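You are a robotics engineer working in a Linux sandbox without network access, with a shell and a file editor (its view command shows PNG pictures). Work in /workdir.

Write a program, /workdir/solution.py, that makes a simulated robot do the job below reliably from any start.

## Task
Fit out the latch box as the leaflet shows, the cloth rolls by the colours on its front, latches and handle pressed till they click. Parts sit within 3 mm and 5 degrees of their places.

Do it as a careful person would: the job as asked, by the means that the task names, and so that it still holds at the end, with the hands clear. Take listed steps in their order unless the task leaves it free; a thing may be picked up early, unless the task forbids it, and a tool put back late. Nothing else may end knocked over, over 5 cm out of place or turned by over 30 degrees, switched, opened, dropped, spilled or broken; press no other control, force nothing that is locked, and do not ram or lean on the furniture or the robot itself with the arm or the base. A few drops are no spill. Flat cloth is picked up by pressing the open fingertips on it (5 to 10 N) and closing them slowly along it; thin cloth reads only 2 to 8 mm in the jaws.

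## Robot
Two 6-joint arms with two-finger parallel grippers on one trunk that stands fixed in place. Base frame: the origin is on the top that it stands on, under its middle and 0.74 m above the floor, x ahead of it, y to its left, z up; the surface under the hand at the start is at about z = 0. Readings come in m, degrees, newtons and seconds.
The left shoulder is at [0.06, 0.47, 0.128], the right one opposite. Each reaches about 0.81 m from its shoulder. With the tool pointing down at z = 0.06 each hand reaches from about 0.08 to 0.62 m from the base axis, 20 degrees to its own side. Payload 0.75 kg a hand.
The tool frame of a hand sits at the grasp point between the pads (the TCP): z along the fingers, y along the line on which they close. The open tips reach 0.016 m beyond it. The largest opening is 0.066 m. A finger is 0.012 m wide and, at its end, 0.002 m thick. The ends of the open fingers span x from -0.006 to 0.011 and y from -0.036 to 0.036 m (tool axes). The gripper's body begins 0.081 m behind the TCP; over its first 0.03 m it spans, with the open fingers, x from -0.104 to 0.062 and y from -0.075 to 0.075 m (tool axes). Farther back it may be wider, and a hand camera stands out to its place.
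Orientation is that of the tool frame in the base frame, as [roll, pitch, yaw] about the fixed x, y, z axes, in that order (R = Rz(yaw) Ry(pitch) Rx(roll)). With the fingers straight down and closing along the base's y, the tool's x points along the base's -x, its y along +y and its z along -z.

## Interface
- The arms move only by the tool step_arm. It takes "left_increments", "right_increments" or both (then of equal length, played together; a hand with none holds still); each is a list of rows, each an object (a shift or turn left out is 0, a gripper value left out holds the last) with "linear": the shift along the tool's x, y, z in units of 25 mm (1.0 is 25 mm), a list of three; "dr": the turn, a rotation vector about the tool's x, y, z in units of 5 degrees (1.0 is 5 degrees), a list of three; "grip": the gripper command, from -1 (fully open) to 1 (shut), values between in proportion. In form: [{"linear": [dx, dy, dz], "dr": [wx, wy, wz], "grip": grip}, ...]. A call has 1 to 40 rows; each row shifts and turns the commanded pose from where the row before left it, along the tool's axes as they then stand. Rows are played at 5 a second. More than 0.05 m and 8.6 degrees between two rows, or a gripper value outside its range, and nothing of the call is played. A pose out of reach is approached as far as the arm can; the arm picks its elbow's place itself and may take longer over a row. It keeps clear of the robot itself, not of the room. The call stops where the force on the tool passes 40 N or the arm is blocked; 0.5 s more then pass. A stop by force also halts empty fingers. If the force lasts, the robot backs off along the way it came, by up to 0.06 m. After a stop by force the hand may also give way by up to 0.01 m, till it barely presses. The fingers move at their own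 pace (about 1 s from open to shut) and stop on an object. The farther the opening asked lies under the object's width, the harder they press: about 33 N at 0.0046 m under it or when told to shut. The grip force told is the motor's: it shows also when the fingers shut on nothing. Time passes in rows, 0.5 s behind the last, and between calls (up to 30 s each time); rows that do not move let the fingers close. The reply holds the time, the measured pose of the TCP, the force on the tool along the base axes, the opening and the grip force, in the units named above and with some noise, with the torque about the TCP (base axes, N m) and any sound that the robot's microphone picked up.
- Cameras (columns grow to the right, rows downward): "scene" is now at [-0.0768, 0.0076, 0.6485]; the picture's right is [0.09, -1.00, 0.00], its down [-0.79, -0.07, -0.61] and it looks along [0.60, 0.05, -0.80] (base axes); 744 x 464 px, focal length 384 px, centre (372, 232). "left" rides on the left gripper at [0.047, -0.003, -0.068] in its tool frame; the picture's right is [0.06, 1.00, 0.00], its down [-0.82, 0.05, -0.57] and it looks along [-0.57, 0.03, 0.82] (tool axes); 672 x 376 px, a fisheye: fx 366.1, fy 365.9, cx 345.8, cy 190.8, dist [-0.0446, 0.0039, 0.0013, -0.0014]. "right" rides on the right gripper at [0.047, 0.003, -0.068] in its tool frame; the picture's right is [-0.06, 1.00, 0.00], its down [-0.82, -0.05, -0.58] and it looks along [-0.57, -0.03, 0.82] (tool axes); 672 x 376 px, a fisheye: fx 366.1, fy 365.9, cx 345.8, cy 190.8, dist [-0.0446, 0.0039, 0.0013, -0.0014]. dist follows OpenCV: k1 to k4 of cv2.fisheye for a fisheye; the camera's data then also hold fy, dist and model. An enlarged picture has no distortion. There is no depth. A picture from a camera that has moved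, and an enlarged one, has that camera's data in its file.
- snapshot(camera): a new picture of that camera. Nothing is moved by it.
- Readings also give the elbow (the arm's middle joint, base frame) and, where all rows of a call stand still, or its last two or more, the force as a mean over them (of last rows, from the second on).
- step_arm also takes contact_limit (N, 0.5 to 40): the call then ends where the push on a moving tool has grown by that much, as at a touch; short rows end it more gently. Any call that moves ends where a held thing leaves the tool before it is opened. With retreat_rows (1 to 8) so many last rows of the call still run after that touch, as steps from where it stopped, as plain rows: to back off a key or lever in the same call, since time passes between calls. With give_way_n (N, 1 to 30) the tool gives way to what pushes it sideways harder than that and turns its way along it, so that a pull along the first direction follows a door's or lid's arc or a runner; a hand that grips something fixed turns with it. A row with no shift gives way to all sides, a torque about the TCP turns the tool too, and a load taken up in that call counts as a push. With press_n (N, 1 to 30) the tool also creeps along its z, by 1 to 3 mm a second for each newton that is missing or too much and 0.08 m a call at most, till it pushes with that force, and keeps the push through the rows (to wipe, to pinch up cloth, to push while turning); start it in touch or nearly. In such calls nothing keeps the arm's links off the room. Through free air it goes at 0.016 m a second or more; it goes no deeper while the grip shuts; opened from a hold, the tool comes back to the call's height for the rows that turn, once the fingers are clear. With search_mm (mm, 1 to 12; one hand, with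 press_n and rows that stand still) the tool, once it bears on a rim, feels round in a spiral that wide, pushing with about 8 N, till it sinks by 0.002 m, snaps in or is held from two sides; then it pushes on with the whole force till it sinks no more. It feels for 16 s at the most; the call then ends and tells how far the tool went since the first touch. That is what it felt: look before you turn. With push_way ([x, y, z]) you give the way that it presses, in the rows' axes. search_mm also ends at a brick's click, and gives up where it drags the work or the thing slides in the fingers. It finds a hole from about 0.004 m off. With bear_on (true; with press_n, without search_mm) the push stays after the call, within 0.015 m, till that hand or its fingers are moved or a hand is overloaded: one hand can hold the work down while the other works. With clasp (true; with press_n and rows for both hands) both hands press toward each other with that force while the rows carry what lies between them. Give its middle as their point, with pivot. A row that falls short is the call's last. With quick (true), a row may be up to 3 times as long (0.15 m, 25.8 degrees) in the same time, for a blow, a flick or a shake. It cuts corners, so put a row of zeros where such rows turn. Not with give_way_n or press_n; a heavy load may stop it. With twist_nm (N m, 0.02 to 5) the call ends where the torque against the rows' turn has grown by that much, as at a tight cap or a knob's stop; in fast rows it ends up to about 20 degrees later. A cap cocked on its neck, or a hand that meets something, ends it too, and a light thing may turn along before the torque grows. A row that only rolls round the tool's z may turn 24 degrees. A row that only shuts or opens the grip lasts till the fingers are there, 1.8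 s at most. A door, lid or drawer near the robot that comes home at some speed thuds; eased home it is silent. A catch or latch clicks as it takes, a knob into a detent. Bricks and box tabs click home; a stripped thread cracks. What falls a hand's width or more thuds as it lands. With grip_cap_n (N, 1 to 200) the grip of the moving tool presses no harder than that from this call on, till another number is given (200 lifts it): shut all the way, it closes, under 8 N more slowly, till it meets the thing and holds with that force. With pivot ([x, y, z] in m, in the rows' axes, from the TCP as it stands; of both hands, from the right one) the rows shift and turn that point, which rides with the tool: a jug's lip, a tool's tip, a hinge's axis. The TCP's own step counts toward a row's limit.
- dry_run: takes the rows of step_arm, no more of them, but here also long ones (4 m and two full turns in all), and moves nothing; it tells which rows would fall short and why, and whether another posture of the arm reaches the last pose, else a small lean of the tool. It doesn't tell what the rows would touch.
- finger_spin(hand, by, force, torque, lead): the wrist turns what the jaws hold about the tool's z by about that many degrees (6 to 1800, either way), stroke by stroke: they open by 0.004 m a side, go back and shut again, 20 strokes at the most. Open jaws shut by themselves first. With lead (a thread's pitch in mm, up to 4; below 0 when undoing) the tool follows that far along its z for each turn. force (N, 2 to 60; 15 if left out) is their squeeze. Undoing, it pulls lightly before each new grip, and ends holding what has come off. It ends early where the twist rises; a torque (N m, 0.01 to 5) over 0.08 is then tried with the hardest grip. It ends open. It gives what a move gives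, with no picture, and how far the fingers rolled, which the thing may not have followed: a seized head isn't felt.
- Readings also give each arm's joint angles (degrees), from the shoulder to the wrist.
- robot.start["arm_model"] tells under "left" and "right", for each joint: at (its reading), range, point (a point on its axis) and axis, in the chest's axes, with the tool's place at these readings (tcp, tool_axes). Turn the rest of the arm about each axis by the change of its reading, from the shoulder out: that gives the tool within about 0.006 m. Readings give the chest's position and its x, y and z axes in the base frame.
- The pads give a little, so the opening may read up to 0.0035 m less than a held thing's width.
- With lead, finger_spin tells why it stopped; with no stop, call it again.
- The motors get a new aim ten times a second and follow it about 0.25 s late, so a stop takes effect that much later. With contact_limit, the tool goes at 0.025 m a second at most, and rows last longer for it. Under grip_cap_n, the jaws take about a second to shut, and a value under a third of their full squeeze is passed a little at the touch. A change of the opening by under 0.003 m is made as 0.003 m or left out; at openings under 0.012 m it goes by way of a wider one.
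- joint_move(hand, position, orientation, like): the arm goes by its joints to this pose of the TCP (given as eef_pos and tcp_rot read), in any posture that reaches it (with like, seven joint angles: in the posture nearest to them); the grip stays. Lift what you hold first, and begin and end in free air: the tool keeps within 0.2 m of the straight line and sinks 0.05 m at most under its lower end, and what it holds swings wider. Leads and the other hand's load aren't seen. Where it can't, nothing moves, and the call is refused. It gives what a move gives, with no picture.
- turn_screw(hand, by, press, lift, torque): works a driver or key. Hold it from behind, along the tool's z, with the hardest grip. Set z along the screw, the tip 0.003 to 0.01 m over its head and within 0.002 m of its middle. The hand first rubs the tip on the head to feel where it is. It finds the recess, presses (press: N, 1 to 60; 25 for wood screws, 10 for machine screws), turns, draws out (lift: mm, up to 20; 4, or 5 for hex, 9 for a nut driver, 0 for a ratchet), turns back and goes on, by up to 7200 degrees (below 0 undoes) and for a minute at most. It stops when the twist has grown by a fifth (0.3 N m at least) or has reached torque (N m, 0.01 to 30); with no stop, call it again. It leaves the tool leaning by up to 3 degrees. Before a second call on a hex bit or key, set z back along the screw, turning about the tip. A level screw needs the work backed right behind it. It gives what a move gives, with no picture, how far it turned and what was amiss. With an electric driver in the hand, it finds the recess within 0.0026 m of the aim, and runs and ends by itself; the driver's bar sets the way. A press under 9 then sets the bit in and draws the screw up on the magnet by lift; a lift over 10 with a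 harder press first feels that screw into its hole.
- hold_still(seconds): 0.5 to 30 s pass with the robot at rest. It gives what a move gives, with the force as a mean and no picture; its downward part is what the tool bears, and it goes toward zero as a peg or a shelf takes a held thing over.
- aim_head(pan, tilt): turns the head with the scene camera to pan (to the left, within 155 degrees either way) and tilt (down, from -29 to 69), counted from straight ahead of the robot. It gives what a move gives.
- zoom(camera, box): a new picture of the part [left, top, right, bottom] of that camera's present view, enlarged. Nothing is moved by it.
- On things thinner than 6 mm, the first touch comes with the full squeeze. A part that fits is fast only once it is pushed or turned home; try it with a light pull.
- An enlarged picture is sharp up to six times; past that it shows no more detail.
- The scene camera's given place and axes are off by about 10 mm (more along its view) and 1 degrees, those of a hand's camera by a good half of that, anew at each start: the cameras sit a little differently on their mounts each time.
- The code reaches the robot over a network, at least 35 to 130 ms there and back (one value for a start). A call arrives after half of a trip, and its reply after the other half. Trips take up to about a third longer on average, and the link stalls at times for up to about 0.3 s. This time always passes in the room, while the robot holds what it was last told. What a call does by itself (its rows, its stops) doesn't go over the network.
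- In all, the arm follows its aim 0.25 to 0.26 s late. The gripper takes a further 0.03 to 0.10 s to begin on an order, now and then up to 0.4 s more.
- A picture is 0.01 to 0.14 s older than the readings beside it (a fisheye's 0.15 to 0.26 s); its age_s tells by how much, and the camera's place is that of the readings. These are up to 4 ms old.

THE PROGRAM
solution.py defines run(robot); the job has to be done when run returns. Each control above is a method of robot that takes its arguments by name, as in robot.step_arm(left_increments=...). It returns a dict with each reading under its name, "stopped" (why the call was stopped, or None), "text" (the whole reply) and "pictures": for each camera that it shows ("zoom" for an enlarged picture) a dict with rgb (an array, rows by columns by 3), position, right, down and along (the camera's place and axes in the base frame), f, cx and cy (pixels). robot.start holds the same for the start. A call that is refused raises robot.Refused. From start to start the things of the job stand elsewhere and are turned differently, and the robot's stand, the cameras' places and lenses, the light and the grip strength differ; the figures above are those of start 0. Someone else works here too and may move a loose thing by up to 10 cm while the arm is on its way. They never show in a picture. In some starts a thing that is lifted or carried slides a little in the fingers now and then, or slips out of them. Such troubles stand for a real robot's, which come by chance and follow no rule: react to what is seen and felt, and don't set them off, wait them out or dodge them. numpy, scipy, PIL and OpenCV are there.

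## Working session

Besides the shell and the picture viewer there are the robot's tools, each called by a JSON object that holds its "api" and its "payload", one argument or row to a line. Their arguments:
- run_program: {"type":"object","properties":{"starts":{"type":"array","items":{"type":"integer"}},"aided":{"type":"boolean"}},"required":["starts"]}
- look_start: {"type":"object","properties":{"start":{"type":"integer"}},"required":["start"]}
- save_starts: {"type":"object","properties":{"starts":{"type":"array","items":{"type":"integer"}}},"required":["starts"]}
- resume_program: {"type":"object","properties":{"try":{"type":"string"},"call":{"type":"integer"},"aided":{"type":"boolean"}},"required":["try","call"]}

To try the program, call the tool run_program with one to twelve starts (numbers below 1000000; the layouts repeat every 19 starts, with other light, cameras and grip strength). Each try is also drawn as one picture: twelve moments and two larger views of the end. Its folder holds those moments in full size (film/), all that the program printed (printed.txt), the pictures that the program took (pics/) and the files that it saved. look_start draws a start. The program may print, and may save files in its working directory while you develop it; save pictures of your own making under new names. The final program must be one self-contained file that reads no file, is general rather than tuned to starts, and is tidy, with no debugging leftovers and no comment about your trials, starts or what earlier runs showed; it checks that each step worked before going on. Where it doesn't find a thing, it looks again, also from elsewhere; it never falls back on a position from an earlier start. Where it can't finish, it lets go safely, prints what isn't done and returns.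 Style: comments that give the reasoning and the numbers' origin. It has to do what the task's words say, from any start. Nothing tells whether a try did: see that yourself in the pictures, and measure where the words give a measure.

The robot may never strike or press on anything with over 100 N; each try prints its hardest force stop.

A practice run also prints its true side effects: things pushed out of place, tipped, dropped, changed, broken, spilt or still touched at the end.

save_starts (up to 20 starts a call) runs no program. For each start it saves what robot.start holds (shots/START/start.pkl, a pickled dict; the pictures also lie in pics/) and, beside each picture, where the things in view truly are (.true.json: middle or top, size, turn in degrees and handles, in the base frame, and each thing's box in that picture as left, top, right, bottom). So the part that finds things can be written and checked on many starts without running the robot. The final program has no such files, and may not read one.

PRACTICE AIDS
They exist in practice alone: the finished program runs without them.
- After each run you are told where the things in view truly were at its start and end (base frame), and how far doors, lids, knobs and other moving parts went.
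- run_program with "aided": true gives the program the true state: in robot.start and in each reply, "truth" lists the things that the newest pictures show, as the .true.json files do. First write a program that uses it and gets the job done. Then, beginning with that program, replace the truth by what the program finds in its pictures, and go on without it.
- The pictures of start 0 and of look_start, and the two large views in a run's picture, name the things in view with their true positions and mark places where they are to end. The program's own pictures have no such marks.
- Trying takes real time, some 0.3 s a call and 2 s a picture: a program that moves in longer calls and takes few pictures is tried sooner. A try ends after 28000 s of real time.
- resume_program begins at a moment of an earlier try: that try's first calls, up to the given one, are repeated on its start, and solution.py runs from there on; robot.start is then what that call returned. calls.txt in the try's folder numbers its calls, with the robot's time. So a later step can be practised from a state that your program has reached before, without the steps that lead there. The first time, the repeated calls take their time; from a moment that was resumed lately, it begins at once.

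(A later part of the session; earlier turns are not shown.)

```bash
cd /workdir && cat src/2_kit.py src/3_vision.py
```

```text
# -------------------------------------------------------------------------------------- the kit
# Its dimensions were measured by triangulation in close pictures. A part's frame has its origin
# under the part's middle and the kit's axes when the part is fitted.

BOARD_TOP, BOX_FLOOR, DIVIDER_TOP, BOX_RIM = 10.0, 12.5, 74.5, 82.0
HALF_WIDTH, HALF_LENGTH, WALL = 52.4, 129.0, 2.6
SLOTS = (-76.5, -25.5, 25.5, 76.5)             # y of the short dividers
COLUMNS = (-102.0, -51.0, 0.0, 51.0, 102.0)    # y of the cells, and of the colours on the front
ROWS = (25.6, -25.6)                           # x of the cells
LATCH_Y, SOCKET_Y = 143.1, 45.0
LID_SEAT, LID_TAB, LID_TOP, SOCKET_TOP = 9.3, 12.7, 35.9, 49.8  # heights in the lid's frame
BLADE, PIN = 17.6, 12.0                        # how far a latch and the handle go in


def tab(z0, z1):
    return (block(-23.5, 23.5, HALF_LENGTH, 155.6, z0, z1)
            + prism(oblong(-13.6, 13.6, 140.4, 145.8), 2, z0, z1, hole=True))


def walls(z0, z1):
    w, l = HALF_WIDTH, HALF_LENGTH
    return (prism(oblong(-w, w, -l, l), 2, z0, z1)
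            + (cuboid(w - WALL, w, -l, l, z0, z1) + cuboid(-w, w, l - WALL, l, z0, z1)).paired()).clear()


def box_shape():
    w, l = HALF_WIDTH - WALL, HALF_LENGTH - WALL
    rib = [(2.1, BOX_FLOOR), (5.3, BOX_FLOOR), (5.3, 72), (4.7, 72), (2.1, 65)]
    half = tab(68.2, 81.6)
    for sign in (-1, 1):
        outline = np.array(rib) * [sign, 1]
        half += prism(outline[:, ::-1], 1, 120.1, l) + cuboid(sign * 2.1, sign * 5.3, 120.1, l, BOX_FLOOR, 65)
        for y in SLOTS:
            half += prism(outline + [y, 0], 0, 47, w)
            half += cuboid(47, w, y + sign * 2.1, y + sign * 5.3, BOX_FLOOR, 65)
    patches = join(prism(oblong(0.982 * y - 21.4, 0.982 * y + 21.4, 43, 59.7), 0, 0, HALF_WIDTH + 0.1,
                         hole=True).placed(at(yaw=180)) for y in COLUMNS)
    strip = cuboid(-HALF_WIDTH, 0.8 - HALF_WIDTH, -127, 127, 41, 61.7)
    inner_rim = prism(oblong(-w, w, -l, l), 2, BOX_FLOOR, BOX_RIM, hole=True).clear()
    return walls(BOARD_TOP, BOX_RIM) + inner_rim + half.paired() + patches + strip


SHORT_STANDS = [at(0, -205 - 45 * k, BOARD_TOP) for k in range(4)]
LONG_STAND = at(215, -305, BOARD_TOP)
LATCH_STANDS = [at(-20, -400, BOARD_TOP), at(60, -400, BOARD_TOP)]
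HANDLE_STAND = at(125, -270, BOARD_TOP)
LID_STAND = at(174.5, 0, BOARD_TOP)


def board_shape():
    stops = block(53.8, 63, -110, 110, BOARD_TOP, 19.8) + block(-40, 40, 130, 160, BOARD_TOP, 19.8)
    ring = cylinder(0, SOCKET_Y, 10.9, 0, 12) + prism(circle(0, SOCKET_Y, 4.5), 2, 0, 12, hole=True)
    return join([block(-75, 255, -440, 440, 0, BOARD_TOP), stops.paired(),
                 ring.paired().placed(HANDLE_STAND),
                 block(1.7, 8.8, -90, 90, 0, 15.6).paired().placed(LONG_STAND),
                 *(block(-40, 40, 1.7, 8.8, 0, 15.6).paired().placed(p) for p in SHORT_STANDS),
                 *(block(-16, 16, 2.7, 8.7, 0, 17.4).paired().placed(p) for p in LATCH_STANDS)])


BOX, BOARD = box_shape(), board_shape()
TABLE = cuboid(-600, 600, -900, 900, -50, 0)
# The leaflet stands just behind the board and leans back by 20 degrees; this wedge holds it
# wherever along the board's middle it is put.
LEAFLET = solid([(x, y, z) for y in (-330, 270) for x, z in ((260, 0), (360, 310), (500, 310), (500, 0))])


def long_divider_shape():
    outline = [(-124.4, 62), (-124.4, 4), (-120.4, 0), (120.4, 0), (124.4, 4), (124.4, 62)]
    for y in SLOTS[::-1]:
        notch = [(4.6, 62), (2.1, 57.1), (2.1, 31.8)]
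        outline += [(y + a, z) for a, z in notch] + [(y - a, z) for a, z in notch[::-1]]
    return prism(outline, 0, -1.5, 1.5) + cuboid(-1.5, 1.5, -124.4, 124.4, 0, 62, grain=6)


def short_divider_shape():
    half = [(2.1, 31), (2.1, 5), (4.6, 0), (44.8, 0), (48.8, 4), (48.8, 62)]
    outline = [(z, x) for x, z in half] + [(z, -x) for x, z in half[::-1]]
    return prism(outline, 1, -1.5, 1.5) + cuboid(-48.8, 48.8, -1.5, 1.5, 0, 62, grain=6)


def roll_shape():
    return cylinder(0, 0, 21.5, 0, 88, grain=7)


def lid_shape():
    socket = (cylinder(0, SOCKET_Y, 10.9, LID_TOP, SOCKET_TOP)
              + prism(circle(0, SOCKET_Y, 4.3), 2, 0, SOCKET_TOP, hole=True))
    half = tab(LID_SEAT, LID_TAB) + socket + block(53, 55.5, -129.2, 129.2, 0, 10.3)
    body = cuboid(-55, 55, -131, 131, 0, LID_TOP, grain=10).clear()
    tabs = cuboid(-23.5, 23.5, HALF_LENGTH, 155.6, LID_SEAT, LID_TAB, grain=8).paired()
    return (walls(LID_SEAT, LID_TOP).lines() + half.paired() + body + tabs
            + block(-11.9, 11.9, -34.6, 34.6, LID_TOP, 48.8))


def latch_shape():
    return rounded_block(-21.9, 21.9, -8, 8, BLADE, 41.4, 2.5, 5) + block(-12.7, 12.7, -2, 2, 0, BLADE, 4)


def handle_shape():
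    leg = cylinder(0, SOCKET_Y, 7.8, PIN, 36.1, grain=5) + cylinder(0, SOCKET_Y, 3.6, 0, PIN, grain=4)
    return rounded_block(-7.7, 7.7, -53.6, 53.6, 36.1, 48.5, 2.5, 5) + leg.paired()


WOOD, LIGHT, DARK = 5, 6, 7  # paints; 0 to 4 are the colours on the box's front


@dataclass(eq=False)
class Kind:
    name: str
    shape: Shape
    spots: list   # points that show the part's paint from any side, the first of them from all
    rests: list   # the poses in which it can lie on a level floor, upright first
    grips: list   # where the pads go, the way they close (degrees from y), and the width there
    round: bool = False

    def twins(self):
        """The turns that leave the part looking the same."""
        return [at(yaw=a) for a in range(0, 360, 15 if self.round else 180)]


def grid(xs, ys, zs):
    return list(itertools.product(xs, ys, zs))


LONG = Kind("long divider", long_divider_shape(), grid([0], (0, -115, -51, 51, 115), (45, 25, 56)),
            [at(), at(-31, 0, 1.5, pitch=90)], [((0, 0, 50), 90, 3)])
SHORT = Kind("short divider", short_divider_shape(), grid((12, -12, -42, 42), [0], (45, 25, 56)),
             [at(), at(0, 31, 1.5, roll=90)], [((x, 0, 51), 0, 3) for x in (-24, 24)])
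ROLL = Kind("cloth roll", roll_shape(),
            [(0, 0, 84), *((*p, 86) for p in circle(0, 0, 16, 8)), (0, 0, 72)],
            [at(), at(-44, 0, 21.5, pitch=90)], [((0, 0, 80), 0, 43)], round=True)
LID = Kind("lid", lid_shape(), grid((0, -8, 8), (0, -28, 28), [48]) + grid((-18, 18), (-150, 150), [12]),
           [at()], [((0, 0, 47.5), 90, 23.8)])
LATCH = Kind("latch", latch_shape(), grid((0, -17, 17), [0], (30, 22, 38)),
             [at(), at(0, 29.5, 8, roll=90)], [((0, 0, 33), 0, 16), ((0, 0, 33), 90, 43.8)])
HANDLE = Kind("handle", handle_shape(), grid([0], (0, -25, 25, -48, 48), [43]) + grid([0], (-45, 45), [24]),
              [at(), at(-42, 0, 7.7, pitch=90)], [((0, 0, 45), 90, 15.4)])


# --------------------------------------------------------------------------------------- vision

@dataclass(eq=False)
class Body:
    """A shape at a pose. One with a doubt (the covariance of its twist) is moved by a fit."""
    shape: Shape
    pose: np.ndarray
    doubt: np.ndarray = None
    carrier: "Body" = None  # the body that it rides on
    seen: int = 0           # how many of its edge points the last fit looked for,
    match: float = 0.0      # and the share of them that it found

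    def placed(self):
        return self.shape.placed(self.pose)


class View:
    """One picture, with its camera's pose and lens."""

    def __init__(self, picture):
        self.image = cv2.GaussianBlur(picture["rgb"].astype(np.float32), (0, 0), 0.7)
        self.size = np.array(self.image.shape[1::-1])
        self.focal = np.array([picture["f"], picture.get("fy", picture["f"])])
        self.centre = np.array([picture["cx"], picture["cy"]]) - 0.5
        self.fisheye = picture.get("dist") if picture.get("model") == "fisheye" else None
        axes = Rotation.from_matrix(np.c_[picture["right"], picture["down"], picture["along"]])
        self.pose = frame(axes.as_matrix(), np.array(picture["position"]) * 1000)
        self.carrier = None
        self._edge_maps = {}

    def project(self, points):
        local = carry(inverse(self.pose), points)
        flat = local[..., :2] / np.maximum(local[..., 2:], 1.0)
        if self.fisheye is not None:
            radius = np.maximum(np.linalg.norm(flat, axis=-1, keepdims=True), 1e-9)
            angle = np.arctan(radius)
            flat = flat * angle * np.polyval([*self.fisheye[::-1], 1], angle ** 2) / radius
        return self.centre + self.focal * flat

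    def shows(self, pixels, margin=3):
        return ((pixels > margin) & (pixels < self.size - 1 - margin)).all(-1)

    def hidden(self, points, shape):
        """Which points lie behind one of the shape's opaque solids."""
        eye, to_camera = self.pose[:3, 3], inverse(self.pose)
        corners, local = carry(to_camera, shape.corners), carry(to_camera, points)
        flat, boxes = local[:, :2] / local[:, 2:], corners[..., :2] / np.maximum(corners[..., 2:], 1e-3)
        covers = ((flat[:, None] > boxes.min(1)) & (flat[:, None] < boxes.max(1))).all(2)
        point, body = np.nonzero(covers & shape.opaque & (corners[..., 2].max(1) > 0))
        planes = shape.planes[body]
        # The solids shrink by 0.2 mm, so that they do not hide their own edges.
        height = planes[..., :3] @ eye + planes[..., 3] + 0.2
        slope = np.einsum("nkc,nc->nk", planes[..., :3], points[point] - eye) + 1e-9
        enter = np.where(slope < 0, -height / slope, 0).max(1)
        leave = np.where(slope > 0, -height / slope, 1).min(1)
        return np.isin(np.arange(len(points)), point[enter < np.minimum(leave, 1)])

    def edge_points(self, shape, screen, gap=5):
        """Points `gap` pixels apart on the visible edges, their directions and their weights."""
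        a, b, first, second = shape.edges.transpose(1, 0, 2)
        sight = self.pose[:3, 3] - (a + b) / 2
        first, second = (sight * first).sum(1), (sight * second).sum(1)
        keep = np.where(shape.smooth, first * second < 0, np.maximum(first, second) > 0)
        keep &= -sight @ self.pose[:3, 2] > 15
        a, b, weight = a[keep], b[keep], shape.weight[keep]
        start, end = self.project(a), self.project(b)
        length = np.linalg.norm(end - start, axis=1) * (self.shows(start) | self.shows(end))
        run = np.r_[0, np.cumsum(length)]
        marks = np.arange(gap / 2, run[-1], gap)
        k = np.searchsorted(run, marks) - 1
        points = a[k] + (b - a)[k] * ((marks - run[k]) / length[k])[:, None]
        keep = self.shows(self.project(points))
        keep[keep] = ~self.hidden(points[keep], screen)
        return points[keep], unit(b - a)[k[keep]], weight[k[keep]]

    def across(self, points, directions):
        """The pixels of edge points, and the unit normals of the edges there."""
        pixels = self.project(points)
        along = unit(self.project(points + 0.1 * directions) - pixels)
        return pixels, along[:, ::-1] * [-1, 1]

    def motion(self, points, pivot):
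        """How the points' pixels move with a twist about the pivot (n x 2 x 6)."""
        shift = np.stack([self.project(points + step) - self.project(points - step)
                          for step in 0.05 * np.eye(3)], 2) / 0.1
        return np.concatenate([shift, np.cross((points - pivot)[:, None], shift)], 2)

    def nearest_edges(self, pixels, normals, reach):
        """For each point, the offset of the likeliest edge along its normal, and a weight."""
        steps = np.arange(-reach - 1, reach + 1.01, 0.5)
        profile = 0
        for aside in (-2, 0, 2):
            spot = pixels + aside * normals[:, ::-1] * [1, -1]
            spot = (spot[:, None] + normals[:, None] * steps[:, None]).astype(np.float32)
            profile += cv2.remap(self.image, spot[..., 0], spot[..., 1], cv2.INTER_CUBIC,
                                 borderMode=cv2.BORDER_REPLICATE) / 3
        # Contrast is taken relative to the brightness; under some 4 % a pixel it may be grain.
        contrast = np.linalg.norm(profile[:, 2:] - profile[:, :-2], axis=2)
        contrast /= profile.mean((1, 2))[:, None] + 20
        left, middle, right, steps = contrast[:, :-2], contrast[:, 1:-1], contrast[:, 2:], steps[2:-2]
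        merit = middle ** 2.25 / (middle ** 2 + 0.035 ** 2) * np.exp(-0.5 * (steps / (0.6 * reach)) ** 2)
        merit *= (middle >= left) & (middle > right)
        best = np.arange(len(pixels)), merit.argmax(1)
        left, middle, right = left[best], middle[best], right[best]
        offset = steps[best[1]] + 0.25 * (left - right) / np.minimum(left - 2 * middle + right, -1e-9)
        return np.clip(offset, -reach, reach), (merit[best] > 0) * middle ** 2 / (middle ** 2 + 0.05 ** 2)

    def edge_strength(self, pixels, normals, scale):
        """How clearly an edge of that direction passes within about `scale` pixels (0 to 1)."""
        if scale not in self._edge_maps:
            small = cv2.resize(self.image, None, fx=1 / scale, fy=1 / scale, interpolation=cv2.INTER_AREA)
            dx, dy = (cv2.Sobel(np.log(small + 20), cv2.CV_32F, *d, scale=1 / 8) for d in ((1, 0), (0, 1)))
            xx, xy, yy = (dx * dx).sum(2), (dx * dy).sum(2), (dy * dy).sum(2)
            slope, angle = np.sqrt(xx + yy) + 1e-6, 0.5 * np.arctan2(2 * xy, xx - yy)
            ridge = slope / (slope + 0.05) * (slope / cv2.dilate(slope, np.ones((3, 3)))) ** 2
            maps = [cv2.GaussianBlur(ridge * np.cos(angle - np.float32(k * np.pi / 8)) ** 8, (0, 0), 1.0)
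                    for k in range(8)]
            self._edge_maps[scale] = np.pad(2 * np.array(maps), ((0, 0), (1, 1), (1, 1)))
        maps = self._edge_maps[scale]
        way = np.rint(np.arctan2(normals[:, 1], normals[:, 0]) * 8 / np.pi).astype(int) % 8
        cell = ((pixels + 0.5) / scale + 1).astype(np.int32)
        return maps[way, np.clip(cell[..., 1], 0, maps.shape[1] - 1), np.clip(cell[..., 0], 0, maps.shape[2] - 1)]

    def colours(self, points):
        """The logarithms of the colours at those of the points that are in the picture."""
        pixels = self.project(points)
        pixels = np.rint(pixels[self.shows(pixels)]).astype(int)
        return np.log(self.image[pixels[:, 1], pixels[:, 0]] + 5)


def square_root(covariance):
    values, vectors = np.linalg.eigh(covariance)
    return vectors * np.sqrt(np.maximum(values, 0))


class Fit:
    """Moves the doubtful bodies, and the cameras on them, till their edges lie on the pictures'."""

    PIXEL = 1.5  # an edge point's error; taken large, since neighbours err together

    def __init__(self, views, bodies):
        self.views, self.bodies = views, bodies
        self.free = [body for body in bodies if body.doubt is not None]
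        self.prior = [body.pose for body in self.free]
        self.roots = [square_root(body.doubt) for body in self.free]
        self.sample()
        for k in range(len(self.free)):
            # A wide search is repeated, as the edges' motion is linear only nearby.
            width = 1.0
            while self.search(k, width) > 12:
                width *= 0.4
        for reach in (5, 4, 3, 2, 2):
            self.refine(reach)

    def sample(self):
        """Chooses the edge points to look for, in their bodies' own frames."""
        shapes = [body.placed() for body in self.bodies]
        screen = join(shape.solids() for shape in shapes)
        self.marks = []
        for view, (body, shape) in itertools.product(self.views, zip(self.bodies, shapes)):
            points, directions, weight = view.edge_points(shape, screen)
            if len(points):
                self.marks.append((view, body, carry(inverse(body.pose), points),
                                   directions @ body.pose[:3, :3], weight))

    @staticmethod
    def rides(thing, body):
        return thing is not None and (thing is body or Fit.rides(thing.carrier, body))

    def observe(self):
        """Per view and body: pixels, normals, weights, and the motion per standard deviation."""
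        for view, body, points, directions, weight in self.marks:
            points = carry(body.pose, points)
            pixels, normals = view.across(points, directions @ body.pose[:3, :3].T)
            motion = np.zeros((len(points), 2, len(self.free), 6))
            for k, mover in enumerate(self.free):
                sign = self.rides(body, mover) - self.rides(view, mover)
                if sign:
                    motion[:, :, k] = sign * view.motion(points, mover.pose[:3, 3]) @ self.roots[k]
            yield view, body, pixels, normals, weight, motion

    def move(self, k, deviations):
        mover = self.free[k]
        change = twisted(mover.pose, self.roots[k] @ deviations) @ inverse(mover.pose)
        for thing in self.bodies + self.views:
            if self.rides(thing, mover):
                thing.pose = change @ thing.pose
        # A carried body's expected pose goes along with its carrier.
        self.prior = [change @ pose if self.rides(body.carrier, mover) else pose
                      for body, pose in zip(self.free, self.prior)]

    def search(self, k, width, tries=1200):
        """Finds one body by a random search from coarse to fine. Gives its span in pixels."""
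        def span(motion):
            return np.sqrt((motion ** 2).sum() / len(motion))

        # Edges that a body still to be found would move by much are no help.
        groups = [(view, pixels, normals, weight, motion[:, :, k] * width)
                  for view, _, pixels, normals, weight, motion in self.observe()
                  if motion[:, :, k].any() and span(motion[:, :, k + 1:]) < 8]
        count = sum(len(group[1]) for group in groups)
        if count < 15:
            return 0
        groups = [(view, *(a[::count // 300 + 1] for a in arrays)) for view, *arrays in groups]
        motion = np.concatenate([group[4] for group in groups])
        if span(motion) < 3:
            return 0
        stiffness = np.einsum("nij,nik->jk", motion, motion) / len(motion)
        total = sum(group[3].sum() for group in groups)
        random = np.random.default_rng(0)
        guesses = np.r_[np.zeros((1, 6)), random.standard_normal((2 * tries, 6))]
        for scale in [s for s in (8, 8, 4, 4, 2, 2, 2) if s <= max(2, span(motion) / 1.5)]:
            score = -0.002 * (guesses ** 2).sum(1)
            for view, pixels, normals, weight, moves in groups:
                shifted = pixels + (guesses @ moves.reshape(-1, 6).T).reshape(len(guesses), -1, 2)
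                score += view.edge_strength(shifted, normals, scale) @ weight / total
            best = guesses[np.argsort(-score)[:tries // 25]]
            scatter = np.linalg.cholesky(np.linalg.inv(stiffness * 3 / scale ** 2 + 4 * np.eye(6)))
            guesses = np.r_[best, np.repeat(best, 24, 0) + random.standard_normal((24 * len(best), 6)) @ scatter.T]
        self.move(k, best[0] * width)
        self.sample()
        return span(motion)

    def refine(self, reach):
        """One round of robust least squares on the edges within `reach` pixels."""
        size = 6 * len(self.free)
        rows, offsets, weights, strengths, owners = [np.zeros((0, size))], [[]], [[]], [[]], []
        for view, body, pixels, normals, weight, motion in self.observe():
            offset, strength = view.nearest_edges(pixels, normals, reach)
            rows.append(np.einsum("ni,nikj->nkj", normals, motion).reshape(len(pixels), size))
            offsets.append(offset)
            weights.append(weight)
            strengths.append(strength)
            owners += [self.bodies.index(body)] * len(pixels)
        rows, offsets, weights, strengths = map(np.concatenate, (rows, offsets, weights, strengths))
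        gone = np.concatenate([np.linalg.lstsq(root, twist(prior, body.pose), rcond=1e-6)[0]
                               for root, prior, body in zip(self.roots, self.prior, self.free)])
        step = np.zeros(size)
        for _ in range(4):
            trust = weights * strengths / (1 + ((offsets - rows @ step) * 4 / reach) ** 2) / self.PIXEL ** 2
            covariance = np.linalg.inv(rows.T @ (rows * trust[:, None]) + np.eye(size))
            step = covariance @ (rows.T @ (trust * offsets) - gone)
        for k, (body, root) in enumerate(zip(self.free, self.roots)):
            own = slice(6 * k, 6 * k + 6)
            self.move(k, step[own])
            body.doubt = root @ covariance[own, own] @ root.T
        found = (np.abs(offsets - rows @ step) < 1) & (strengths > 0.3)
        for k, body in enumerate(self.bodies):
            own = np.equal(owners, k)
            body.seen = int(own.sum())
            body.match = (weights * found)[own].sum() / max(weights[own].sum(), 1e-9)


def outline_score(view, shape, offsets, scale, points=120):
    """How well the shape's edges, shifted by each of the offsets, lie on edges of the picture."""
    spots, directions, weight = view.edge_points(shape, shape, gap=2 * scale)
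    if len(spots) < 8:
        return np.zeros(len(offsets))
    some = slice(None, None, len(spots) // points + 1)
    normals = view.across(spots[some], directions[some])[1]
    strength = view.edge_strength(view.project(spots[some] + offsets[:, None]), normals, scale)
    return strength @ weight[some] / weight[some].sum()
```

```bash
cd /workdir && cat src/4_arm.py
```

```text
# ------------------------------------------------------------------------------------- the arms
# The gripper's outline was measured in side views, in tool axes. The fingers are wedges whose
# inner faces meet at the tips, so they grip near the tips.

PAD = at(2.2, 0, 8)     # the middle of the gripping faces
DOWN = at(pitch=180)    # fingers down, the hand's camera towards -x
OPEN = 66.0
PALM = join([cuboid(-30, 26, -75, 75, -111, -81, 10), cuboid(-45, 24, -26, 26, -160, -100, 12),
             cuboid(-126, -45, -24, 24, -141, -95, 12), cuboid(-36, 32, -26, 26, -230, -160, 15)])
CAMERA_CASE = cuboid(-10, 10, -10, 10, -24, -2, 6)  # in the camera's own axes
FINGER = (solid(grid((-3, 7.3), (0, 2), [16]) + grid((-17, 17.5), [4.2], [-25])
                + grid((-11, 15), [22], [-25]), 4)
          + solid(grid((-17, 17.5), [4.2], [-25]) + grid((-11, 15), [22], [-25])
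                  + grid((-27, 30), (6, 29), [-48]) + grid((-20, 23), (6, 30), [-81]), 7))
# The three edges of a finger that its hand's camera sees against the background.
FINGER_EDGES = lines([(a, b, (0.5, 0, -0.8), (0.5, 0, -0.8)) for a, b in (
    ((7.3, 0.1, 16), (-2.9, -0.1, 15.4)), ((-2.9, -0.1, 15.4), (-24.9, 6.1, -45)),
    ((7.3, 0.1, 16), (12.5, 13.8, -12)))])


def both_fingers(shape, opening):
    left = at(y=opening / 2)
    return shape.placed(left) + shape.placed(np.diag([1.0, -1, 1, 1]) @ left)


def bar(a, b, half_width):
    """A square bar from point a to point b."""
    axes = np.linalg.svd((b - a)[None])[2]
    return solid([end + half_width * (i * axes[1] + j * axes[2])
                  for end, i, j in grid((a, b), (-1, 1), (-1, 1))])


class Link:
    """Calls the robot and keeps its latest readings."""

    def __init__(self, robot):
        self.robot, self.readings = robot, robot.start

    def move(self, control, **arguments):
        self.readings = getattr(self.robot, control)(**arguments)
        return self.readings

    def snapshot(self, camera):
        return View(self.robot.snapshot(camera=camera)["pictures"][camera])

    def zoom(self, box):
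        return View(self.robot.zoom(camera="scene", box=box)["pictures"]["zoom"])


class Friction:
    """Learns how far each joint's command must lead the joint: a sag, and a band either way."""

    def __init__(self):
        # Per joint: sag, sag per lever of gravity, band, band per lever. The first guesses are
        # the leads read off free moves.
        self.values = np.zeros((6, 4))
        self.values[:, 2] = np.array([0.28, 0.9, 0.65, 0.45, 0.45, 0.45]) * DEG
        self.covariance = np.tile(np.diag(np.array([0.3, 0.3, 0.15, 0.15]) * DEG) ** 2, (6, 1, 1))

    @staticmethod
    def terms(levers, push):
        return np.c_[np.ones(6), levers, push, push * np.abs(levers)]

    def lead(self, levers, push):
        return (self.values * self.terms(levers, push)).sum(1)

    def band(self, levers):
        return np.maximum(self.lead(levers, np.ones(6)) - self.lead(levers, np.zeros(6)), 0.05 * DEG)

    def learn(self, levers, push, shortfall, travel):
        """A Kalman step for each joint that ended its move sliding. The sag drifts with travel."""
        self.covariance += np.diag(np.array([0.1, 0, 0.04, 0]) * DEG) ** 2 * min(0.05 + travel, 1)
        for k, terms in enumerate(self.terms(levers, push)):
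            if abs(push[k]) == 1:
                gain = self.covariance[k] @ terms
                gain /= terms @ gain + (0.08 * DEG) ** 2
                self.values[k] += gain * np.clip(shortfall[k], -DEG, DEG)
                self.covariance[k] -= np.outer(gain, terms @ self.covariance[k])


class Arm:
    """One arm, moved by the true pose of its tool.

    Its angles are: the waist's heading, the upper arm's angle from upright, the elbow's bend, and
    the wrist's roll, pitch and roll. What the readings are off by is kept in a Kalman filter:
    the base's shift (3), each joint's offset (6) and its give under gravity (6), and a twist of
    the tool for all that holds only nearby (6).
    """

    # Some degrees inside the joints' ranges; the elbow keeps a bend, as the arm is weak without.
    LOW = np.array([-170, -70, 24, -150, 12, -168]) * DEG
    HIGH = np.array([170, 78, 158, 150, 121, 168]) * DEG
    NEARBY = doubt(0.6, 0.15)

    def __init__(self, link, name):
        self.link, self.name = link, name
        model = link.readings["arm_model"][name]
        chest = np.array(link.readings["chest position"])
        points = (np.array([*model["point"], model["tcp"]]) + chest) * 1000
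        self.shoulder = points[1]
        self.lengths = np.linalg.norm(np.diff(points[[1, 3, 5, 7]], axis=0), axis=1)
        self.base = np.eye(4)
        self.errors = np.zeros(21)
        self.covariance = block_diag(np.diag([10.0, 10, 3]) ** 2, np.eye(6) * (2.2 * DEG) ** 2,
                                     np.eye(6) * (0.8 * DEG) ** 2, self.NEARBY)
        self.friction = Friction()
        self.mount = None       # the hand's camera in tool axes
        self.load = None        # the part in the fingers
        self.command = self.read_pose()

    def chain(self, angles):
        """The tool's pose in the base frame, the joints' axes and a point on each."""
        axes, points, rotation, point = [], [], np.eye(3), self.shoulder
        upper, fore, hand = self.lengths
        for angle, axis, length in zip(angles, (2, 1, 1, 2, 1, 2), (0, upper, fore, 0, hand, 0)):
            axes.append(rotation[:, axis])
            points.append(point)
            rotation = rotation @ turn(np.eye(3)[axis] * angle)
            point = point + rotation[:, 2] * length
        return frame(rotation, point), np.array(axes), np.array(points)

    def unchain(self, pose):
        """The angles, elbow up, for a pose in the base frame; out of reach, the elbow is straight."""
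        upper, fore, hand = self.lengths
        x, y, z = pose[:3, 3] - pose[:3, 2] * hand - self.shoulder
        heading = np.arctan2(y, x)
        bend = np.arccos(np.clip((x * x + y * y + z * z - upper ** 2 - fore ** 2) / (2 * upper * fore), -1, 1))
        lean = np.arctan2(np.hypot(x, y), z) - np.arctan2(fore * np.sin(bend), upper + fore * np.cos(bend))
        wrist = (turn([0, 0, heading]) @ turn([0, lean + bend, 0])).T @ pose[:3, :3]
        return np.array([heading, lean, bend, np.arctan2(wrist[1, 2], wrist[0, 2]),
                         np.arccos(np.clip(wrist[2, 2], -1, 1)), np.arctan2(wrist[2, 1], -wrist[2, 0])])

    def levers(self, angles):
        """Gravity's lever on each joint for a mass in the gripper's body, in forearm lengths."""
        pose, axes, points = self.chain(angles)
        arm = carry(pose, (0, 0, -110)) - points
        return (axes[:, 0] * arm[:, 1] - axes[:, 1] * arm[:, 0]) / self.lengths[1]

    def offsets(self, angles):
        return self.errors[3:9] + self.errors[9:15] * self.levers(angles)

    def pose_of(self, angles):
        """Where the tool truly is at these readings."""
        pose = at(*self.errors[:3]) @ self.base @ self.chain(angles + self.offsets(angles))[0]
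        return twisted(pose, self.errors[15:])

    def angles_for(self, pose):
        """The readings at which the tool truly has this pose."""
        true = self.unchain(inverse(at(*self.errors[:3]) @ self.base) @ twisted(pose, -self.errors[15:]))
        return true - self.offsets(true - self.offsets(true))

    def allows(self, angles):
        return (angles > self.LOW).all() and (angles < self.HIGH).all()

    def read_pose(self):
        roll, pitch, yaw = self.link.readings[self.name + "_tcp_rot"]
        return at(*np.array(self.link.readings[self.name + "_eef_pos"]) * 1000, yaw, pitch, roll)

    @property
    def angles(self):
        return self.unchain(self.read_pose())

    @property
    def pose(self):
        return self.pose_of(self.angles)

    @property
    def opening(self):
        return self.link.readings[self.name + "_opening"] * 1000

    def gripper(self, opening):
        case = Shape() if self.mount is None else CAMERA_CASE.placed(self.mount)
        return PALM + case + both_fingers(FINGER, opening)

    def foot(self):
        """The arm's base and shoulder."""
        x, y, _ = carry(self.base, self.shoulder) + self.errors[:3]
        return (cylinder(x, y, 110, 0, 25) + cylinder(x, y, 70, 25, 165)).solids()

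    def limbs(self):
        angles = self.angles
        points = carry(self.base, self.chain(angles + self.offsets(angles))[2]) + self.errors[:3]
        return self.foot() + bar(points[1], points[2], 38) + bar(points[2], points[4], 38)

    def sensitivity(self):
        """How the tool's twist depends on the filter's state."""
        angles = self.angles
        pose, axes, points = self.chain(angles)
        rotation = self.base[:3, :3]
        joints = np.r_[rotation @ np.cross(axes, pose[:3, 3] - points).T, rotation @ axes.T]
        return np.c_[np.eye(6, 3), joints, joints * self.levers(angles), np.eye(6)]

    def hand(self):
        """The gripper as a body for a fit."""
        effect = self.sensitivity()
        return Body(self.gripper(self.opening), self.pose, effect @ self.covariance @ effect.T)

    def learn(self, hand):
        """Takes over what a fit has found out about the gripper's pose."""
        effect = self.sensitivity()
        before = effect @ self.covariance @ effect.T
        gain = self.covariance @ effect.T @ np.linalg.inv(before)
        self.covariance -= gain @ (before - hand.doubt) @ gain.T
        for _ in range(2):
            self.errors += gain @ twist(self.pose, hand.pose)

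    def forget(self, distance):
        """What held only nearby fades over some 100 mm of travel."""
        keep = np.r_[np.ones(15), np.full(6, np.exp(-(distance + 3) / 100))]
        self.errors *= keep
        self.covariance *= np.outer(keep, keep)
        self.covariance[15:, 15:] += self.NEARBY * (1 - keep[-1] ** 2)

    def rows_to(self, commands):
        rows, last = [], self.command
        for command in commands:
            # A row may span 50 mm and 8.6 degrees.
            by = twist(last, command)
            count = int(max(np.linalg.norm(by[:3]) / 48, np.linalg.norm(by[3:]) / (8.3 * DEG))) + 1
            for _ in range(count):
                axes = last[:3, :3].T
                last = twisted(last, by / count)
                rows.append(({"linear": (axes @ by[:3] / count / 25).tolist(),
                              "dr": (axes @ by[3:] / count / (5 * DEG)).tolist()}, last))
        return rows

    def play(self, rows, **options):
        """Plays (row, command after it) pairs. Gives the replies' text."""
        text = ""
        for first in range(0, len(rows), 40):
            batch = rows[first:first + 40]
            reply = self.link.move("step_arm", **{self.name + "_increments": [row for row, _ in batch]}, **options)
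            self.command = batch[-1][1]
            text += reply["text"]
            if reply["stopped"] or "out of reach" in reply["text"]:
                self.command = self.read_pose()  # the robot does the same
                raise Setback(reply["stopped"] or "a pose was out of reach")
        return text

    def follow(self, poses, free=True):
        """Moves the tool through true poses, one a row, and lets it come to rest.

        A joint slides only once its command leads by the friction's band, and inside the band it
        creeps with a time constant of about 4 s. So a moving joint is pushed by the band, still
        for three rows after its move while it catches up, and is then left without a push.
        """
        start, began = self.angles, self.pose
        path = np.array([start, *map(self.angles_for, poses)])
        commands, pushes = [], []
        for k in range(1, len(path) + 4):
            angles = path[min(k, len(path) - 1)]
            levers = self.levers(angles)
            pushes.append(np.clip(5 * (angles - path[max(k - 4, 0)]) / self.friction.band(levers), -1, 1))
            commands.append(self.chain(angles + self.friction.lead(levers, pushes[-1]))[0])
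        text = self.play(self.rows_to(commands))
        if free:
            self.friction.learn(levers, pushes[-3], path[-1] - self.angles, np.abs(path[-1] - start).max())
        self.forget(np.dot(apart(began, poses[-1]), (1, 3)))
        return text

    def glide(self, goal, step=8.0, free=True):
        """A straight move at no more than `step` mm a row."""
        start = self.pose
        count = int(np.max(np.divide(apart(start, goal), (step, 3)))) + 1
        return self.follow([twisted(start, twist(start, goal) * k / count) for k in range(1, count + 1)], free)

    def settle(self, goal, within):
        """Nudges the tool until it is within so many mm of the goal, and 60 mm from it as well."""
        for _ in range(4):
            distance, angle = apart(self.pose, goal)
            if distance + 60 * angle * DEG < within:
                return
            self.glide(goal)

    def sweep(self, start, goal, step=22.0):
        """Poses on a straight line that eases in and out, turned the way the wrist allows."""
        first, last = self.angles_for(start), self.angles_for(goal)
        count = int(1.3 * max(apart(start, goal)[0] / step, np.abs(last - first).max() / (7 * DEG))) + 1
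        share = np.arange(1, count + 1) / count
        share -= 0.1 * np.sin(2 * np.pi * share)
        return [frame(self.pose_of(first + s * (last - first))[:3, :3], (1 - s) * start[:3, 3] + s * goal[:3, 3])
                for s in share[:-1]] + [goal]

    def set_opening(self, opening):
        """Opens or shuts the fingers; at 0 they press with their full force."""
        return self.play([({"grip": float(np.clip(1 - 2 * opening / OPEN, -1, 1))}, self.command)])

    def parked(self):
        """The tool's pose in the base frame beside the board, out of the scene camera's way."""
        side = np.sign(self.shoulder[1])
        return at(*(self.shoulder + [170, 70 * side, 150]), yaw=22 * side) @ DOWN

    def go_to_park(self):
        """A move by the joints, which also leaves the commanded pose exactly known."""
        self.command = self.parked()
        angles = Rotation.from_matrix(self.command[:3, :3]).as_euler("xyz", degrees=True)
        self.link.move("joint_move", hand=self.name, position=(self.command[:3, 3] / 1000).tolist(),
                       orientation=angles.tolist())

    def find_mount(self):
        """Places the hand's camera by the fingers' edges, seen at two openings."""
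        camera = None
        for opening in (OPEN, 30):
            self.set_opening(opening)
            view = self.link.snapshot(self.name)
            if camera is None:
                camera = Body(Shape(), inverse(self.read_pose()) @ view.pose, doubt(7, 0.5))
            view.pose, view.carrier = camera.pose, camera
            fingers = Body(both_fingers(FINGER_EDGES, self.opening), np.eye(4))
            Fit([view], [camera, fingers])
            if fingers.match < 0.7:
                raise Setback(f"the {self.name} camera does not show its fingers clearly")
        self.mount = camera.pose
```

```bash
cd /workdir && cat src/5_eyes.py src/6_job.py; echo ------; cat solution.py; echo -----; cat dev/wrap.py; echo ----; cat dev/off.py; cat tools/mos.py
```

```text
# ---------------------------------------------------------------------------- finding the things

@dataclass(eq=False)
class Part(Body):
    kind: Kind = None
    paint: int = LIGHT
    fitted: bool = False

    def resting(self, shift, degrees):
        """The doubt of a part that lies on a level floor."""
        turns = 0 if self.kind.round and self.pose[2, 2] > 0.9 else degrees
        return doubt([shift, shift, 0.2], np.array([0.2, 0.2, turns]))

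    def overlaps(self, other):
        return clearance(carry(self.pose, self.shape.skin), other.placed(), 1) < -1.2


class Scene:
    """What is where: the kit, the loose parts and the robot, kept true by the cameras."""

    # The logarithm of the board's colour under white light, measured against the white table.
    WOOD_TINT = np.log([0.83, 0.68, 0.43])
    # The board in thirds with a margin: each enlarged so, a millimetre is more than a pixel.
    TILES = [grid((-110, 270), (y - 175, y + 175), (0, 60)) for y in (-310, 0, 310)]

    def __init__(self, link, arms):
        self.link, self.arms = link, arms
        self.board, self.box = Body(BOARD, np.eye(4)), Body(BOX, np.eye(4))
        self.parts = []
        self.whole = None       # a full picture of the scene camera, at its true pose
        self.correction = None  # from that camera's given pose to its true one
        self.paints = None

    def find_kit(self):
        """Finds the board in the scene camera, and then that camera's true pose from the kit."""
        kit = BOARD + BOX
        offsets = np.array(grid(np.arange(120, 400, 8.0), np.arange(-280, 281, 8.0), [0]))
        for pan in (0, 15, -15):
            self.link.move("aim_head", pan=pan, tilt=56)
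            self.link.move("hold_still", seconds=0.5)
            view = self.whole = self.link.snapshot("scene")
            given, middle = view.pose, offsets.mean(0)
            yaws = np.arange(-20, 21, 2.0)
            scores = np.array([outline_score(view, kit.placed(at(*middle, yaw)), offsets - middle, 4, 250)
                               for yaw in yaws])
            yaw, offset = np.unravel_index(scores.argmax(), scores.shape)
            base = inverse(at(*offsets[offset], yaws[yaw]))
            view.pose = base @ given
            view.carrier = Body(Shape(), view.pose, doubt(15, 1.5))
            Fit([view], [view.carrier, self.board, self.box])
            if self.board.match > 0.4:
                break
        else:
            raise Stuck("the board with the box was not found")
        self.correction = view.pose @ inverse(given)
        for arm in self.arms:
            arm.base = base

    def refine_kit(self, views):
        """Places the scene camera again, from enlarged pictures with the parts in the way known."""
        camera = Body(Shape(), self.whole.pose, doubt(2, 0.2))
        for view in views:
            view.carrier = camera
        self.box.doubt = doubt([0.7, 0.7, 0], np.array([0, 0, 0.3]))
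        Fit(views, [camera, self.box, self.board, self.backdrop()])
        self.correction = camera.pose @ inverse(self.whole.pose) @ self.correction
        self.whole.pose = camera.pose

    def close_up(self, points):
        """An enlarged picture of the scene camera that holds these points, as far as it sees them."""
        pixels, size = self.whole.project(points), self.whole.size
        extent = size * np.clip((np.ptp(pixels, axis=0) / size).max(), 1 / 6, 1)
        low = np.clip((pixels.min(0) + pixels.max(0) - extent) / 2, 0, size - extent)
        view = self.link.zoom(np.r_[low, low + extent].astype(int).tolist())
        view.pose = self.correction @ view.pose
        return view

    def hand_view(self, arm):
        view = self.link.snapshot(arm.name)
        view.pose = arm.pose @ arm.mount
        return view

    def backdrop(self, but=()):
        """The robot and the parts, save some of them, as one body that only hides."""
        shapes = [part.placed().solids() for part in self.parts if part.pose is not None and part not in but]
        for arm in self.arms:
            shapes.append(arm.limbs())
            if arm not in but:
                shapes.append(arm.gripper(arm.opening).placed(arm.pose))
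        return Body(join(shapes), np.eye(4))

    def obstacles(self, arm, but=()):
        parts = [part.placed() for part in self.parts if part.pose is not None and part not in but]
        other = next(a for a in self.arms if a is not arm)
        return join([TABLE, LEAFLET, BOARD, self.box.placed(), arm.foot(), other.foot(), *parts]).solids()

    def wood(self, view):
        """The board's colour in this picture. Colours are compared relative to it."""
        points = np.array(grid(np.arange(-65, 250, 10.0), np.arange(-430, 431, 10.0), [BOARD_TOP]))
        colours = view.colours(points[(points - view.pose[:3, 3]) @ view.pose[:3, 2] > 20])
        warm = colours[:, 0] - colours[:, 2]
        return np.median(colours[warm >= np.percentile(warm, 40)], 0)

    def read_front(self, view):
        """Reads the five colours on the box's front, in the order of COLUMNS."""
        patches = [np.median(view.colours(grid([-HALF_WIDTH], np.arange(y - 12, y + 13, 3), (48, 51, 54))), 0)
                   for y in COLUMNS]
        self.paints = np.array([*(patches - self.wood(view)), np.zeros(3), -self.WOOD_TINT])

    def paint_map(self, view):
        """Each pixel's nearest paint by hue and saturation; grey is light or dark."""
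        colour = np.log(cv2.GaussianBlur(view.image, (0, 0), 1) + 5) - self.wood(view).astype(np.float32)
        brightness = colour.mean(2)
        tints = (self.paints - self.paints.mean(1, keepdims=True)).astype(np.float32)
        paint = ((tints ** 2).sum(1) - 2 * colour @ tints.T).argmin(2)
        # The latches and the handle are under half as bright as the board, and a little blue.
        grey = np.ptp(colour + self.WOOD_TINT, axis=2) < 0.4
        paint[grey & (brightness < -0.6)] = DARK
        return paint

    @staticmethod
    def painted(view, paint_map, paint, points):
        pixels = view.project(points)
        column, row = np.moveaxis(np.clip(np.rint(pixels), 0, view.size - 1).astype(int), -1, 0)
        return (paint_map[row, column] == paint) & view.shows(pixels)

    def candidates(self, part, view, paint_map):
        """Likely poses of the part in a picture: first by its paint, then by its outline."""
        places = np.array(grid(np.arange(-200, 330, 4.0), np.arange(-540, 541, 4.0), [BOARD_TOP]))
        places[(np.abs(places[:, :2] - [90, 0]) > [170, 445]).any(1), 2] = 0
        spots, found = np.array(part.kind.spots, float), []
        for rest in part.kind.rests:
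            upright = rest[2, 2] > 0.9
            for yaw in [0] if upright and part.kind.round else range(0, 180 if upright else 360, 6):
                pose = at(yaw=yaw) @ rest
                likely = places
                for spot in carry(pose, spots[:2]):
                    likely = likely[self.painted(view, paint_map, part.paint, likely + spot)]
                share = self.painted(view, paint_map, part.paint, likely[:, None] + carry(pose, spots)).mean(1)
                likely, share = likely[share > 0.7], share[share > 0.7]
                # Within a cell of 80 mm the part looks much the same.
                cells = np.unique(likely // 80, axis=0, return_inverse=True)[1].ravel()
                for cell in np.unique(cells):
                    group = likely[cells == cell]
                    score = share[cells == cell] * outline_score(
                        view, part.shape.placed(at(*group[0]) @ pose), group - group[0], 3, 60)
                    found.append((score.max(), at(*group[score.argmax()]) @ pose))
        return found

    def measure(self, part, views, maps, shift, degrees):
        """Fits a resting part to the pictures near its pose. Gives how sure that is (0 to 1)."""
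        part.doubt, part.carrier = part.resting(shift, degrees), None
        backdrop = self.backdrop(but=[part])
        backdrop.shape += (BOARD + self.box.placed()).solids()
        Fit(views, [part, backdrop])
        spots, shown, right = carry(part.pose, part.kind.spots), 0, 0
        for view, paint_map in zip(views, maps):
            visible = view.shows(view.project(spots)) & ~view.hidden(spots, backdrop.shape)
            shown += visible.sum()
            right += self.painted(view, paint_map, part.paint, spots[visible]).sum()
        return part.match * right / max(shown, 3) * min(part.seen / 25, 1)

    def hunt(self, part, views, maps):
        """Searches the pictures all over for a part; one that is not found is left without a pose."""
        found = [item for view, paint_map in zip(views, maps) for item in self.candidates(part, view, paint_map)]
        others = [other for other in self.parts if other is not part and other.pose is not None]
        tried, best = [], (0.35, None)
        for _, pose in sorted(found, key=lambda item: -item[0]):
            part.pose = pose
            if len(tried) == 6:
                break
            if any(apart(pose, other)[0] < 10 and apart(pose, other)[1] < 10 for other in tried):
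                continue
            if any(np.linalg.norm(carry(pose, part.kind.spots[0]) - carry(other.pose, other.kind.spots[0])) < 20
                   for other in others):
                continue
            tried.append(pose)
            sureness = self.measure(part, views, maps, 2.5, 3)
            if sureness > best[0] and not any(part.overlaps(other) for other in others):
                best = (sureness, part.pose)
        part.pose = best[1]

    def survey(self, views):
        """Checks every loose part where it is believed to be, and hunts those that are not there."""
        maps = [self.paint_map(view) for view in views]
        loose = [part for part in self.parts if not part.fitted]
        gone = [part for part in loose if part.pose is None or self.measure(part, views, maps, 1.5, 2) < 0.5]
        for part in gone:
            part.pose = None
        for part in gone:
            self.hunt(part, views, maps)

    def take_stock(self):
        """The first look at the kit. The parts that have stands are looked for there first."""
        views = [self.close_up(tile) for tile in self.TILES]
        self.read_front(views[1])
        stock = [(LONG, LIGHT, LONG_STAND), *((SHORT, LIGHT, pose) for pose in SHORT_STANDS),
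                 *((ROLL, paint, None) for paint in range(len(COLUMNS)) for _ in ROWS),
                 (LID, LIGHT, LID_STAND), (HANDLE, DARK, HANDLE_STAND),
                 *((LATCH, DARK, pose) for pose in LATCH_STANDS)]
        self.parts = [Part(kind.shape, pose, kind=kind, paint=paint) for kind, paint, pose in stock]
        self.refine_kit(views)
        self.survey(views)
        self.refine_kit(views)

    def look(self, arm, parts=(), close_up=None):
        """Fits the hand, the box and these parts (whose doubts are set) to new pictures.

        The hand's camera is always used, and the scene camera if points for a close-up are given.
        Gives whether the kit itself was recognised; only then the arm learns from the fit.
        """
        hand = arm.hand()
        views = [self.hand_view(arm)]
        views[0].carrier = hand
        if close_up is not None:
            views.append(self.close_up(close_up))
        for part in parts:
            part.carrier = hand if part is arm.load else None
        # The box has a millimetre of play between the board's stops.
        self.box.doubt = doubt([0.25, 0.25, 0], np.array([0, 0, 0.1]))
        box_before = self.box.pose
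        Fit(views, [hand, self.box, *parts, self.board, self.backdrop(but=[arm, *parts])])
        seen = self.board.seen + self.box.seen
        recognised = seen > 30 and (self.board.seen * self.board.match + self.box.seen * self.box.match) > 0.5 * seen
        if recognised:
            arm.learn(hand)
        else:
            self.box.pose = box_before
        # What counts for the next move is where the parts are as seen from the hand.
        for part in parts:
            part.pose = arm.pose @ inverse(hand.pose) @ part.pose
        return recognised


# -------------------------------------------------------------------------------------- the job

class Job:
    def __init__(self, robot):
        self.link = Link(robot)
        self.arms = [Arm(self.link, name) for name in ("right", "left")]
        self.scene = Scene(self.link, self.arms)

    def prepare(self):
        for arm in self.arms:
            arm.go_to_park()
        for arm in self.arms:
            arm.find_mount()
        self.scene.find_kit()
        self.scene.take_stock()


def run(robot):
    job = Job(robot)
    job.prepare()
------
import sys; sys.path.insert(0,'/workdir/dev')
from wrap import *
def run(robot):
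    patch(); job=S.Job(robot)
    for arm in job.arms: arm.go_to_park()
    pics={}
    link=job.link; z0=link.zoom; s0=link.snapshot; views=[]
    def zoom(b): v=z0(b); views.append(('zoom',b,v.pic,{k:x for k,x in link.readings.items() if k!='pictures'})); return v
    def snap(c): v=s0(c); views.append((c,None,v.pic,{k:x for k,x in link.readings.items() if k!='pictures'})); return v
    link.zoom,link.snapshot=zoom,snap
    try:
        for arm in job.arms: arm.find_mount(); log(pp(arm.mount))
        job.scene.find_kit(); log(pp(job.arms[0].base)); job.scene.take_stock()
    finally: pickle.dump((views,robot.start['arm_model']),open('views.pkl','wb'))
-----
"""development wrapper: logs and overlays"""
import os,sys,time,pickle,traceback
os.environ['OPENBLAS_NUM_THREADS']='1'
import numpy as np, cv2, glob, types
cv2.setNumThreads(1)
np.set_printoptions(precision=2,suppress=True,linewidth=200)
def load():
    src=''.join(open(f).read() for f in sorted(glob.glob('/workdir/src/[0-9]_*.py')))
    m=types.ModuleType('sol'); sys.modules['sol']=m; m.__src__=src
    fn='/tmp/sol_%d.py'%os.getpid(); open(fn,'w').write(src)
    exec(compile(src,fn,'exec'),m.__dict__); return m
S=load(); LOG=None; N=[0]; STATE={'clock':0,'save':True,'truth':None}
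def log(*a):
    global LOG
    if LOG is None: LOG=open('log.txt','w')
    print('%6.1f %5.1f'%(STATE['clock'],time.process_time()),*a,file=LOG,flush=True)
def pp(P):
    if P is None: return 'None'
    e=S.Rotation.from_matrix(P[:3,:3]).as_euler('xyz',degrees=True)
    return '(%.1f %.1f %.1f | %.1f %.1f %.1f)'%(*P[:3,3],*e)
def tw(x): return '[%.2f %.2f %.2f | %.2f %.2f %.2f]'%(*x[:3],*np.degrees(x[3:]))
def overlay(fit,k=1.5):
    ims=[]
    for v in fit.views:
        im=cv2.resize(np.clip(v.image[...,::-1],0,255).astype(np.uint8),None,fx=k,fy=k,interpolation=cv2.INTER_CUBIC)
        for view,body,P,D,w in fit.marks:
            if view is not v: continue
            c=(0,0,255) if isinstance(body,S.Part) else (0,255,0) if body.doubt is None else (255,80,0)
            for u in (v.project(S.carry(body.pose,P))+.5)*k-.5: cv2.circle(im,(int(round(u[0]*4)),int(round(u[1]*4))),4,c,-1,cv2.LINE_AA,2)
        ims.append(im)
    w=max(i.shape[1] for i in ims)
    return np.vstack([np.pad(i,((0,0),(0,w-i.shape[1]),(0,0))) for i in ims])
def name(b): return b.kind.name if isinstance(b,S.Part) else 'board' if b.shape is S.BOARD else 'box' if b.shape is S.BOX else 'hand' if len(b.shape.planes) else 'cam' if not len(b.shape.edges) else 'fing'
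def patch():
    f0=S.Fit.__init__
    def init(self,views,bodies):
        before=[b.pose for b in bodies]; t=time.process_time(); f0(self,views,bodies)
        caller=sys._getframe(1).f_code.co_name
        if caller=='measure' and not STATE.get('all'): return
        N[0]+=1
        log(f'fit {N[0]:03d} {caller} {time.process_time()-t:.1f}s',' '.join(f'{name(b)}'+(f' {b.seen}/{b.match:.2f}' if b.seen else '')+(tw(S.twist(p,b.pose)) if b.doubt is not None else '') for b,p in zip(bodies,before) if b.seen or b.doubt is not None))
        if STATE['save']: cv2.imwrite(f'f{N[0]:03d}.jpg',overlay(self),[1,88])
    S.Fit.__init__=init
    m0=S.Link.move
    def move(self,control,**a):
        r=m0(self,control,**a); STATE['clock']=r['clock']; STATE['n']=STATE.get('n',0)+1
        known=('clock','left_','right_','chest','head pan','truth')
        extra=[l for l in r['text'].split('\n') if l.strip() and not l.startswith(known)]
        if extra or r['stopped']: log('   <<',control,r['stopped'],extra)
        return r
    S.Link.move=move
    v0=S.View.__init__
    def vinit(self,pic):
        v0(self,pic); self.pic=pic
    S.View.__init__=vinit
    a0=S.Arm.follow
    def follow(self,poses,*a,**k):
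        r=a0(self,poses,*a,**k); rd=self.link.readings
        log(f'  {sys._getframe(2).f_code.co_name}/{sys._getframe(1).f_code.co_name} {self.name[0]} n={len(poses)} to',pp(poses[-1]),'off',tw(S.twist(poses[-1],self.pose)),'F',np.array(rd[self.name+'_force']).round(),'op %.1f'%self.opening)
        return r
    S.Arm.follow=follow
    s0=S.Scene.survey
    def survey(self,views,*a,**k):
        s0(self,views,*a,**k); log('survey')
        for p in self.parts:
            if not p.fitted: log('    ',p.kind.name,p.paint,pp(p.pose),p.seen,'%.2f'%p.match)
        f=types.SimpleNamespace(views=views,bodies=[p for p in self.parts if p.pose is not None]); S.Fit.sample(f); N[0]+=1
        log('survey picture',N[0]); cv2.imwrite(f'f{N[0]:03d}.jpg',overlay(f,1),[1,88])
    S.Scene.survey=survey
----
"""offline replay of the first look"""
import sys; sys.path[:0]=['/workdir/dev','/workdir/tools']
from wrap import *
from mos import mos
class Fake:
    def __init__(s,run):
        s.v,am=pickle.load(open(f'/workdir/runs/{run}/views.pkl','rb')); s.v=[v for v in s.v]; s.readings=dict(s.v[-1][3],arm_model=am); s.z=[v for v in s.v if v[0]=='zoom']; s.k=0
    def move(s,*a,**k): return s.readings
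    def snapshot(s,c): return S.View([v for v in s.v if v[0]==c][-1][2])
    def zoom(s,b): s.k+=1; return S.View(s.z[(s.k-1)%len(s.z)][2])
def setup(run):
    L=Fake(run); arms=[S.Arm(L,h) for h in('right','left')]; sc=S.Scene(L,arms); sc.find_kit()
    views=[sc.close_up(t) for t in sc.TILES]; sc.refine_kit(views); sc.read_front(views[1]); return sc,views
PAL=np.array([(128,0,128),(0,220,220),(0,160,0),(180,130,255),(255,120,0),(60,100,140),(255,255,255),(0,0,0),(128,128,128)],np.uint8)
import sys,cv2,numpy as np
def mos(out,files,cols=2,scale=1.0):
    ims=[cv2.imread(f) if isinstance(f,str) else f for f in files]
    h=max(i.shape[0] for i in ims); w=max(i.shape[1] for i in ims)
    P=[]
    for i in ims:
        c=np.zeros((h,w,3),np.uint8); c[:i.shape[0],:i.shape[1]]=i; P.append(c)
    while len(P)%cols: P.append(np.zeros((h,w,3),np.uint8))
    m=np.vstack([np.hstack(P[i:i+cols]) for i in range(0,len(P),cols)])
    if scale!=1: m=cv2.resize(m,None,fx=scale,fy=scale,interpolation=cv2.INTER_AREA if scale<1 else cv2.INTER_CUBIC)
    cv2.imwrite(out,m)
if __name__=='__main__':
    mos(sys.argv[1],sys.argv[4:],int(sys.argv[2]),float(sys.argv[3]))
```

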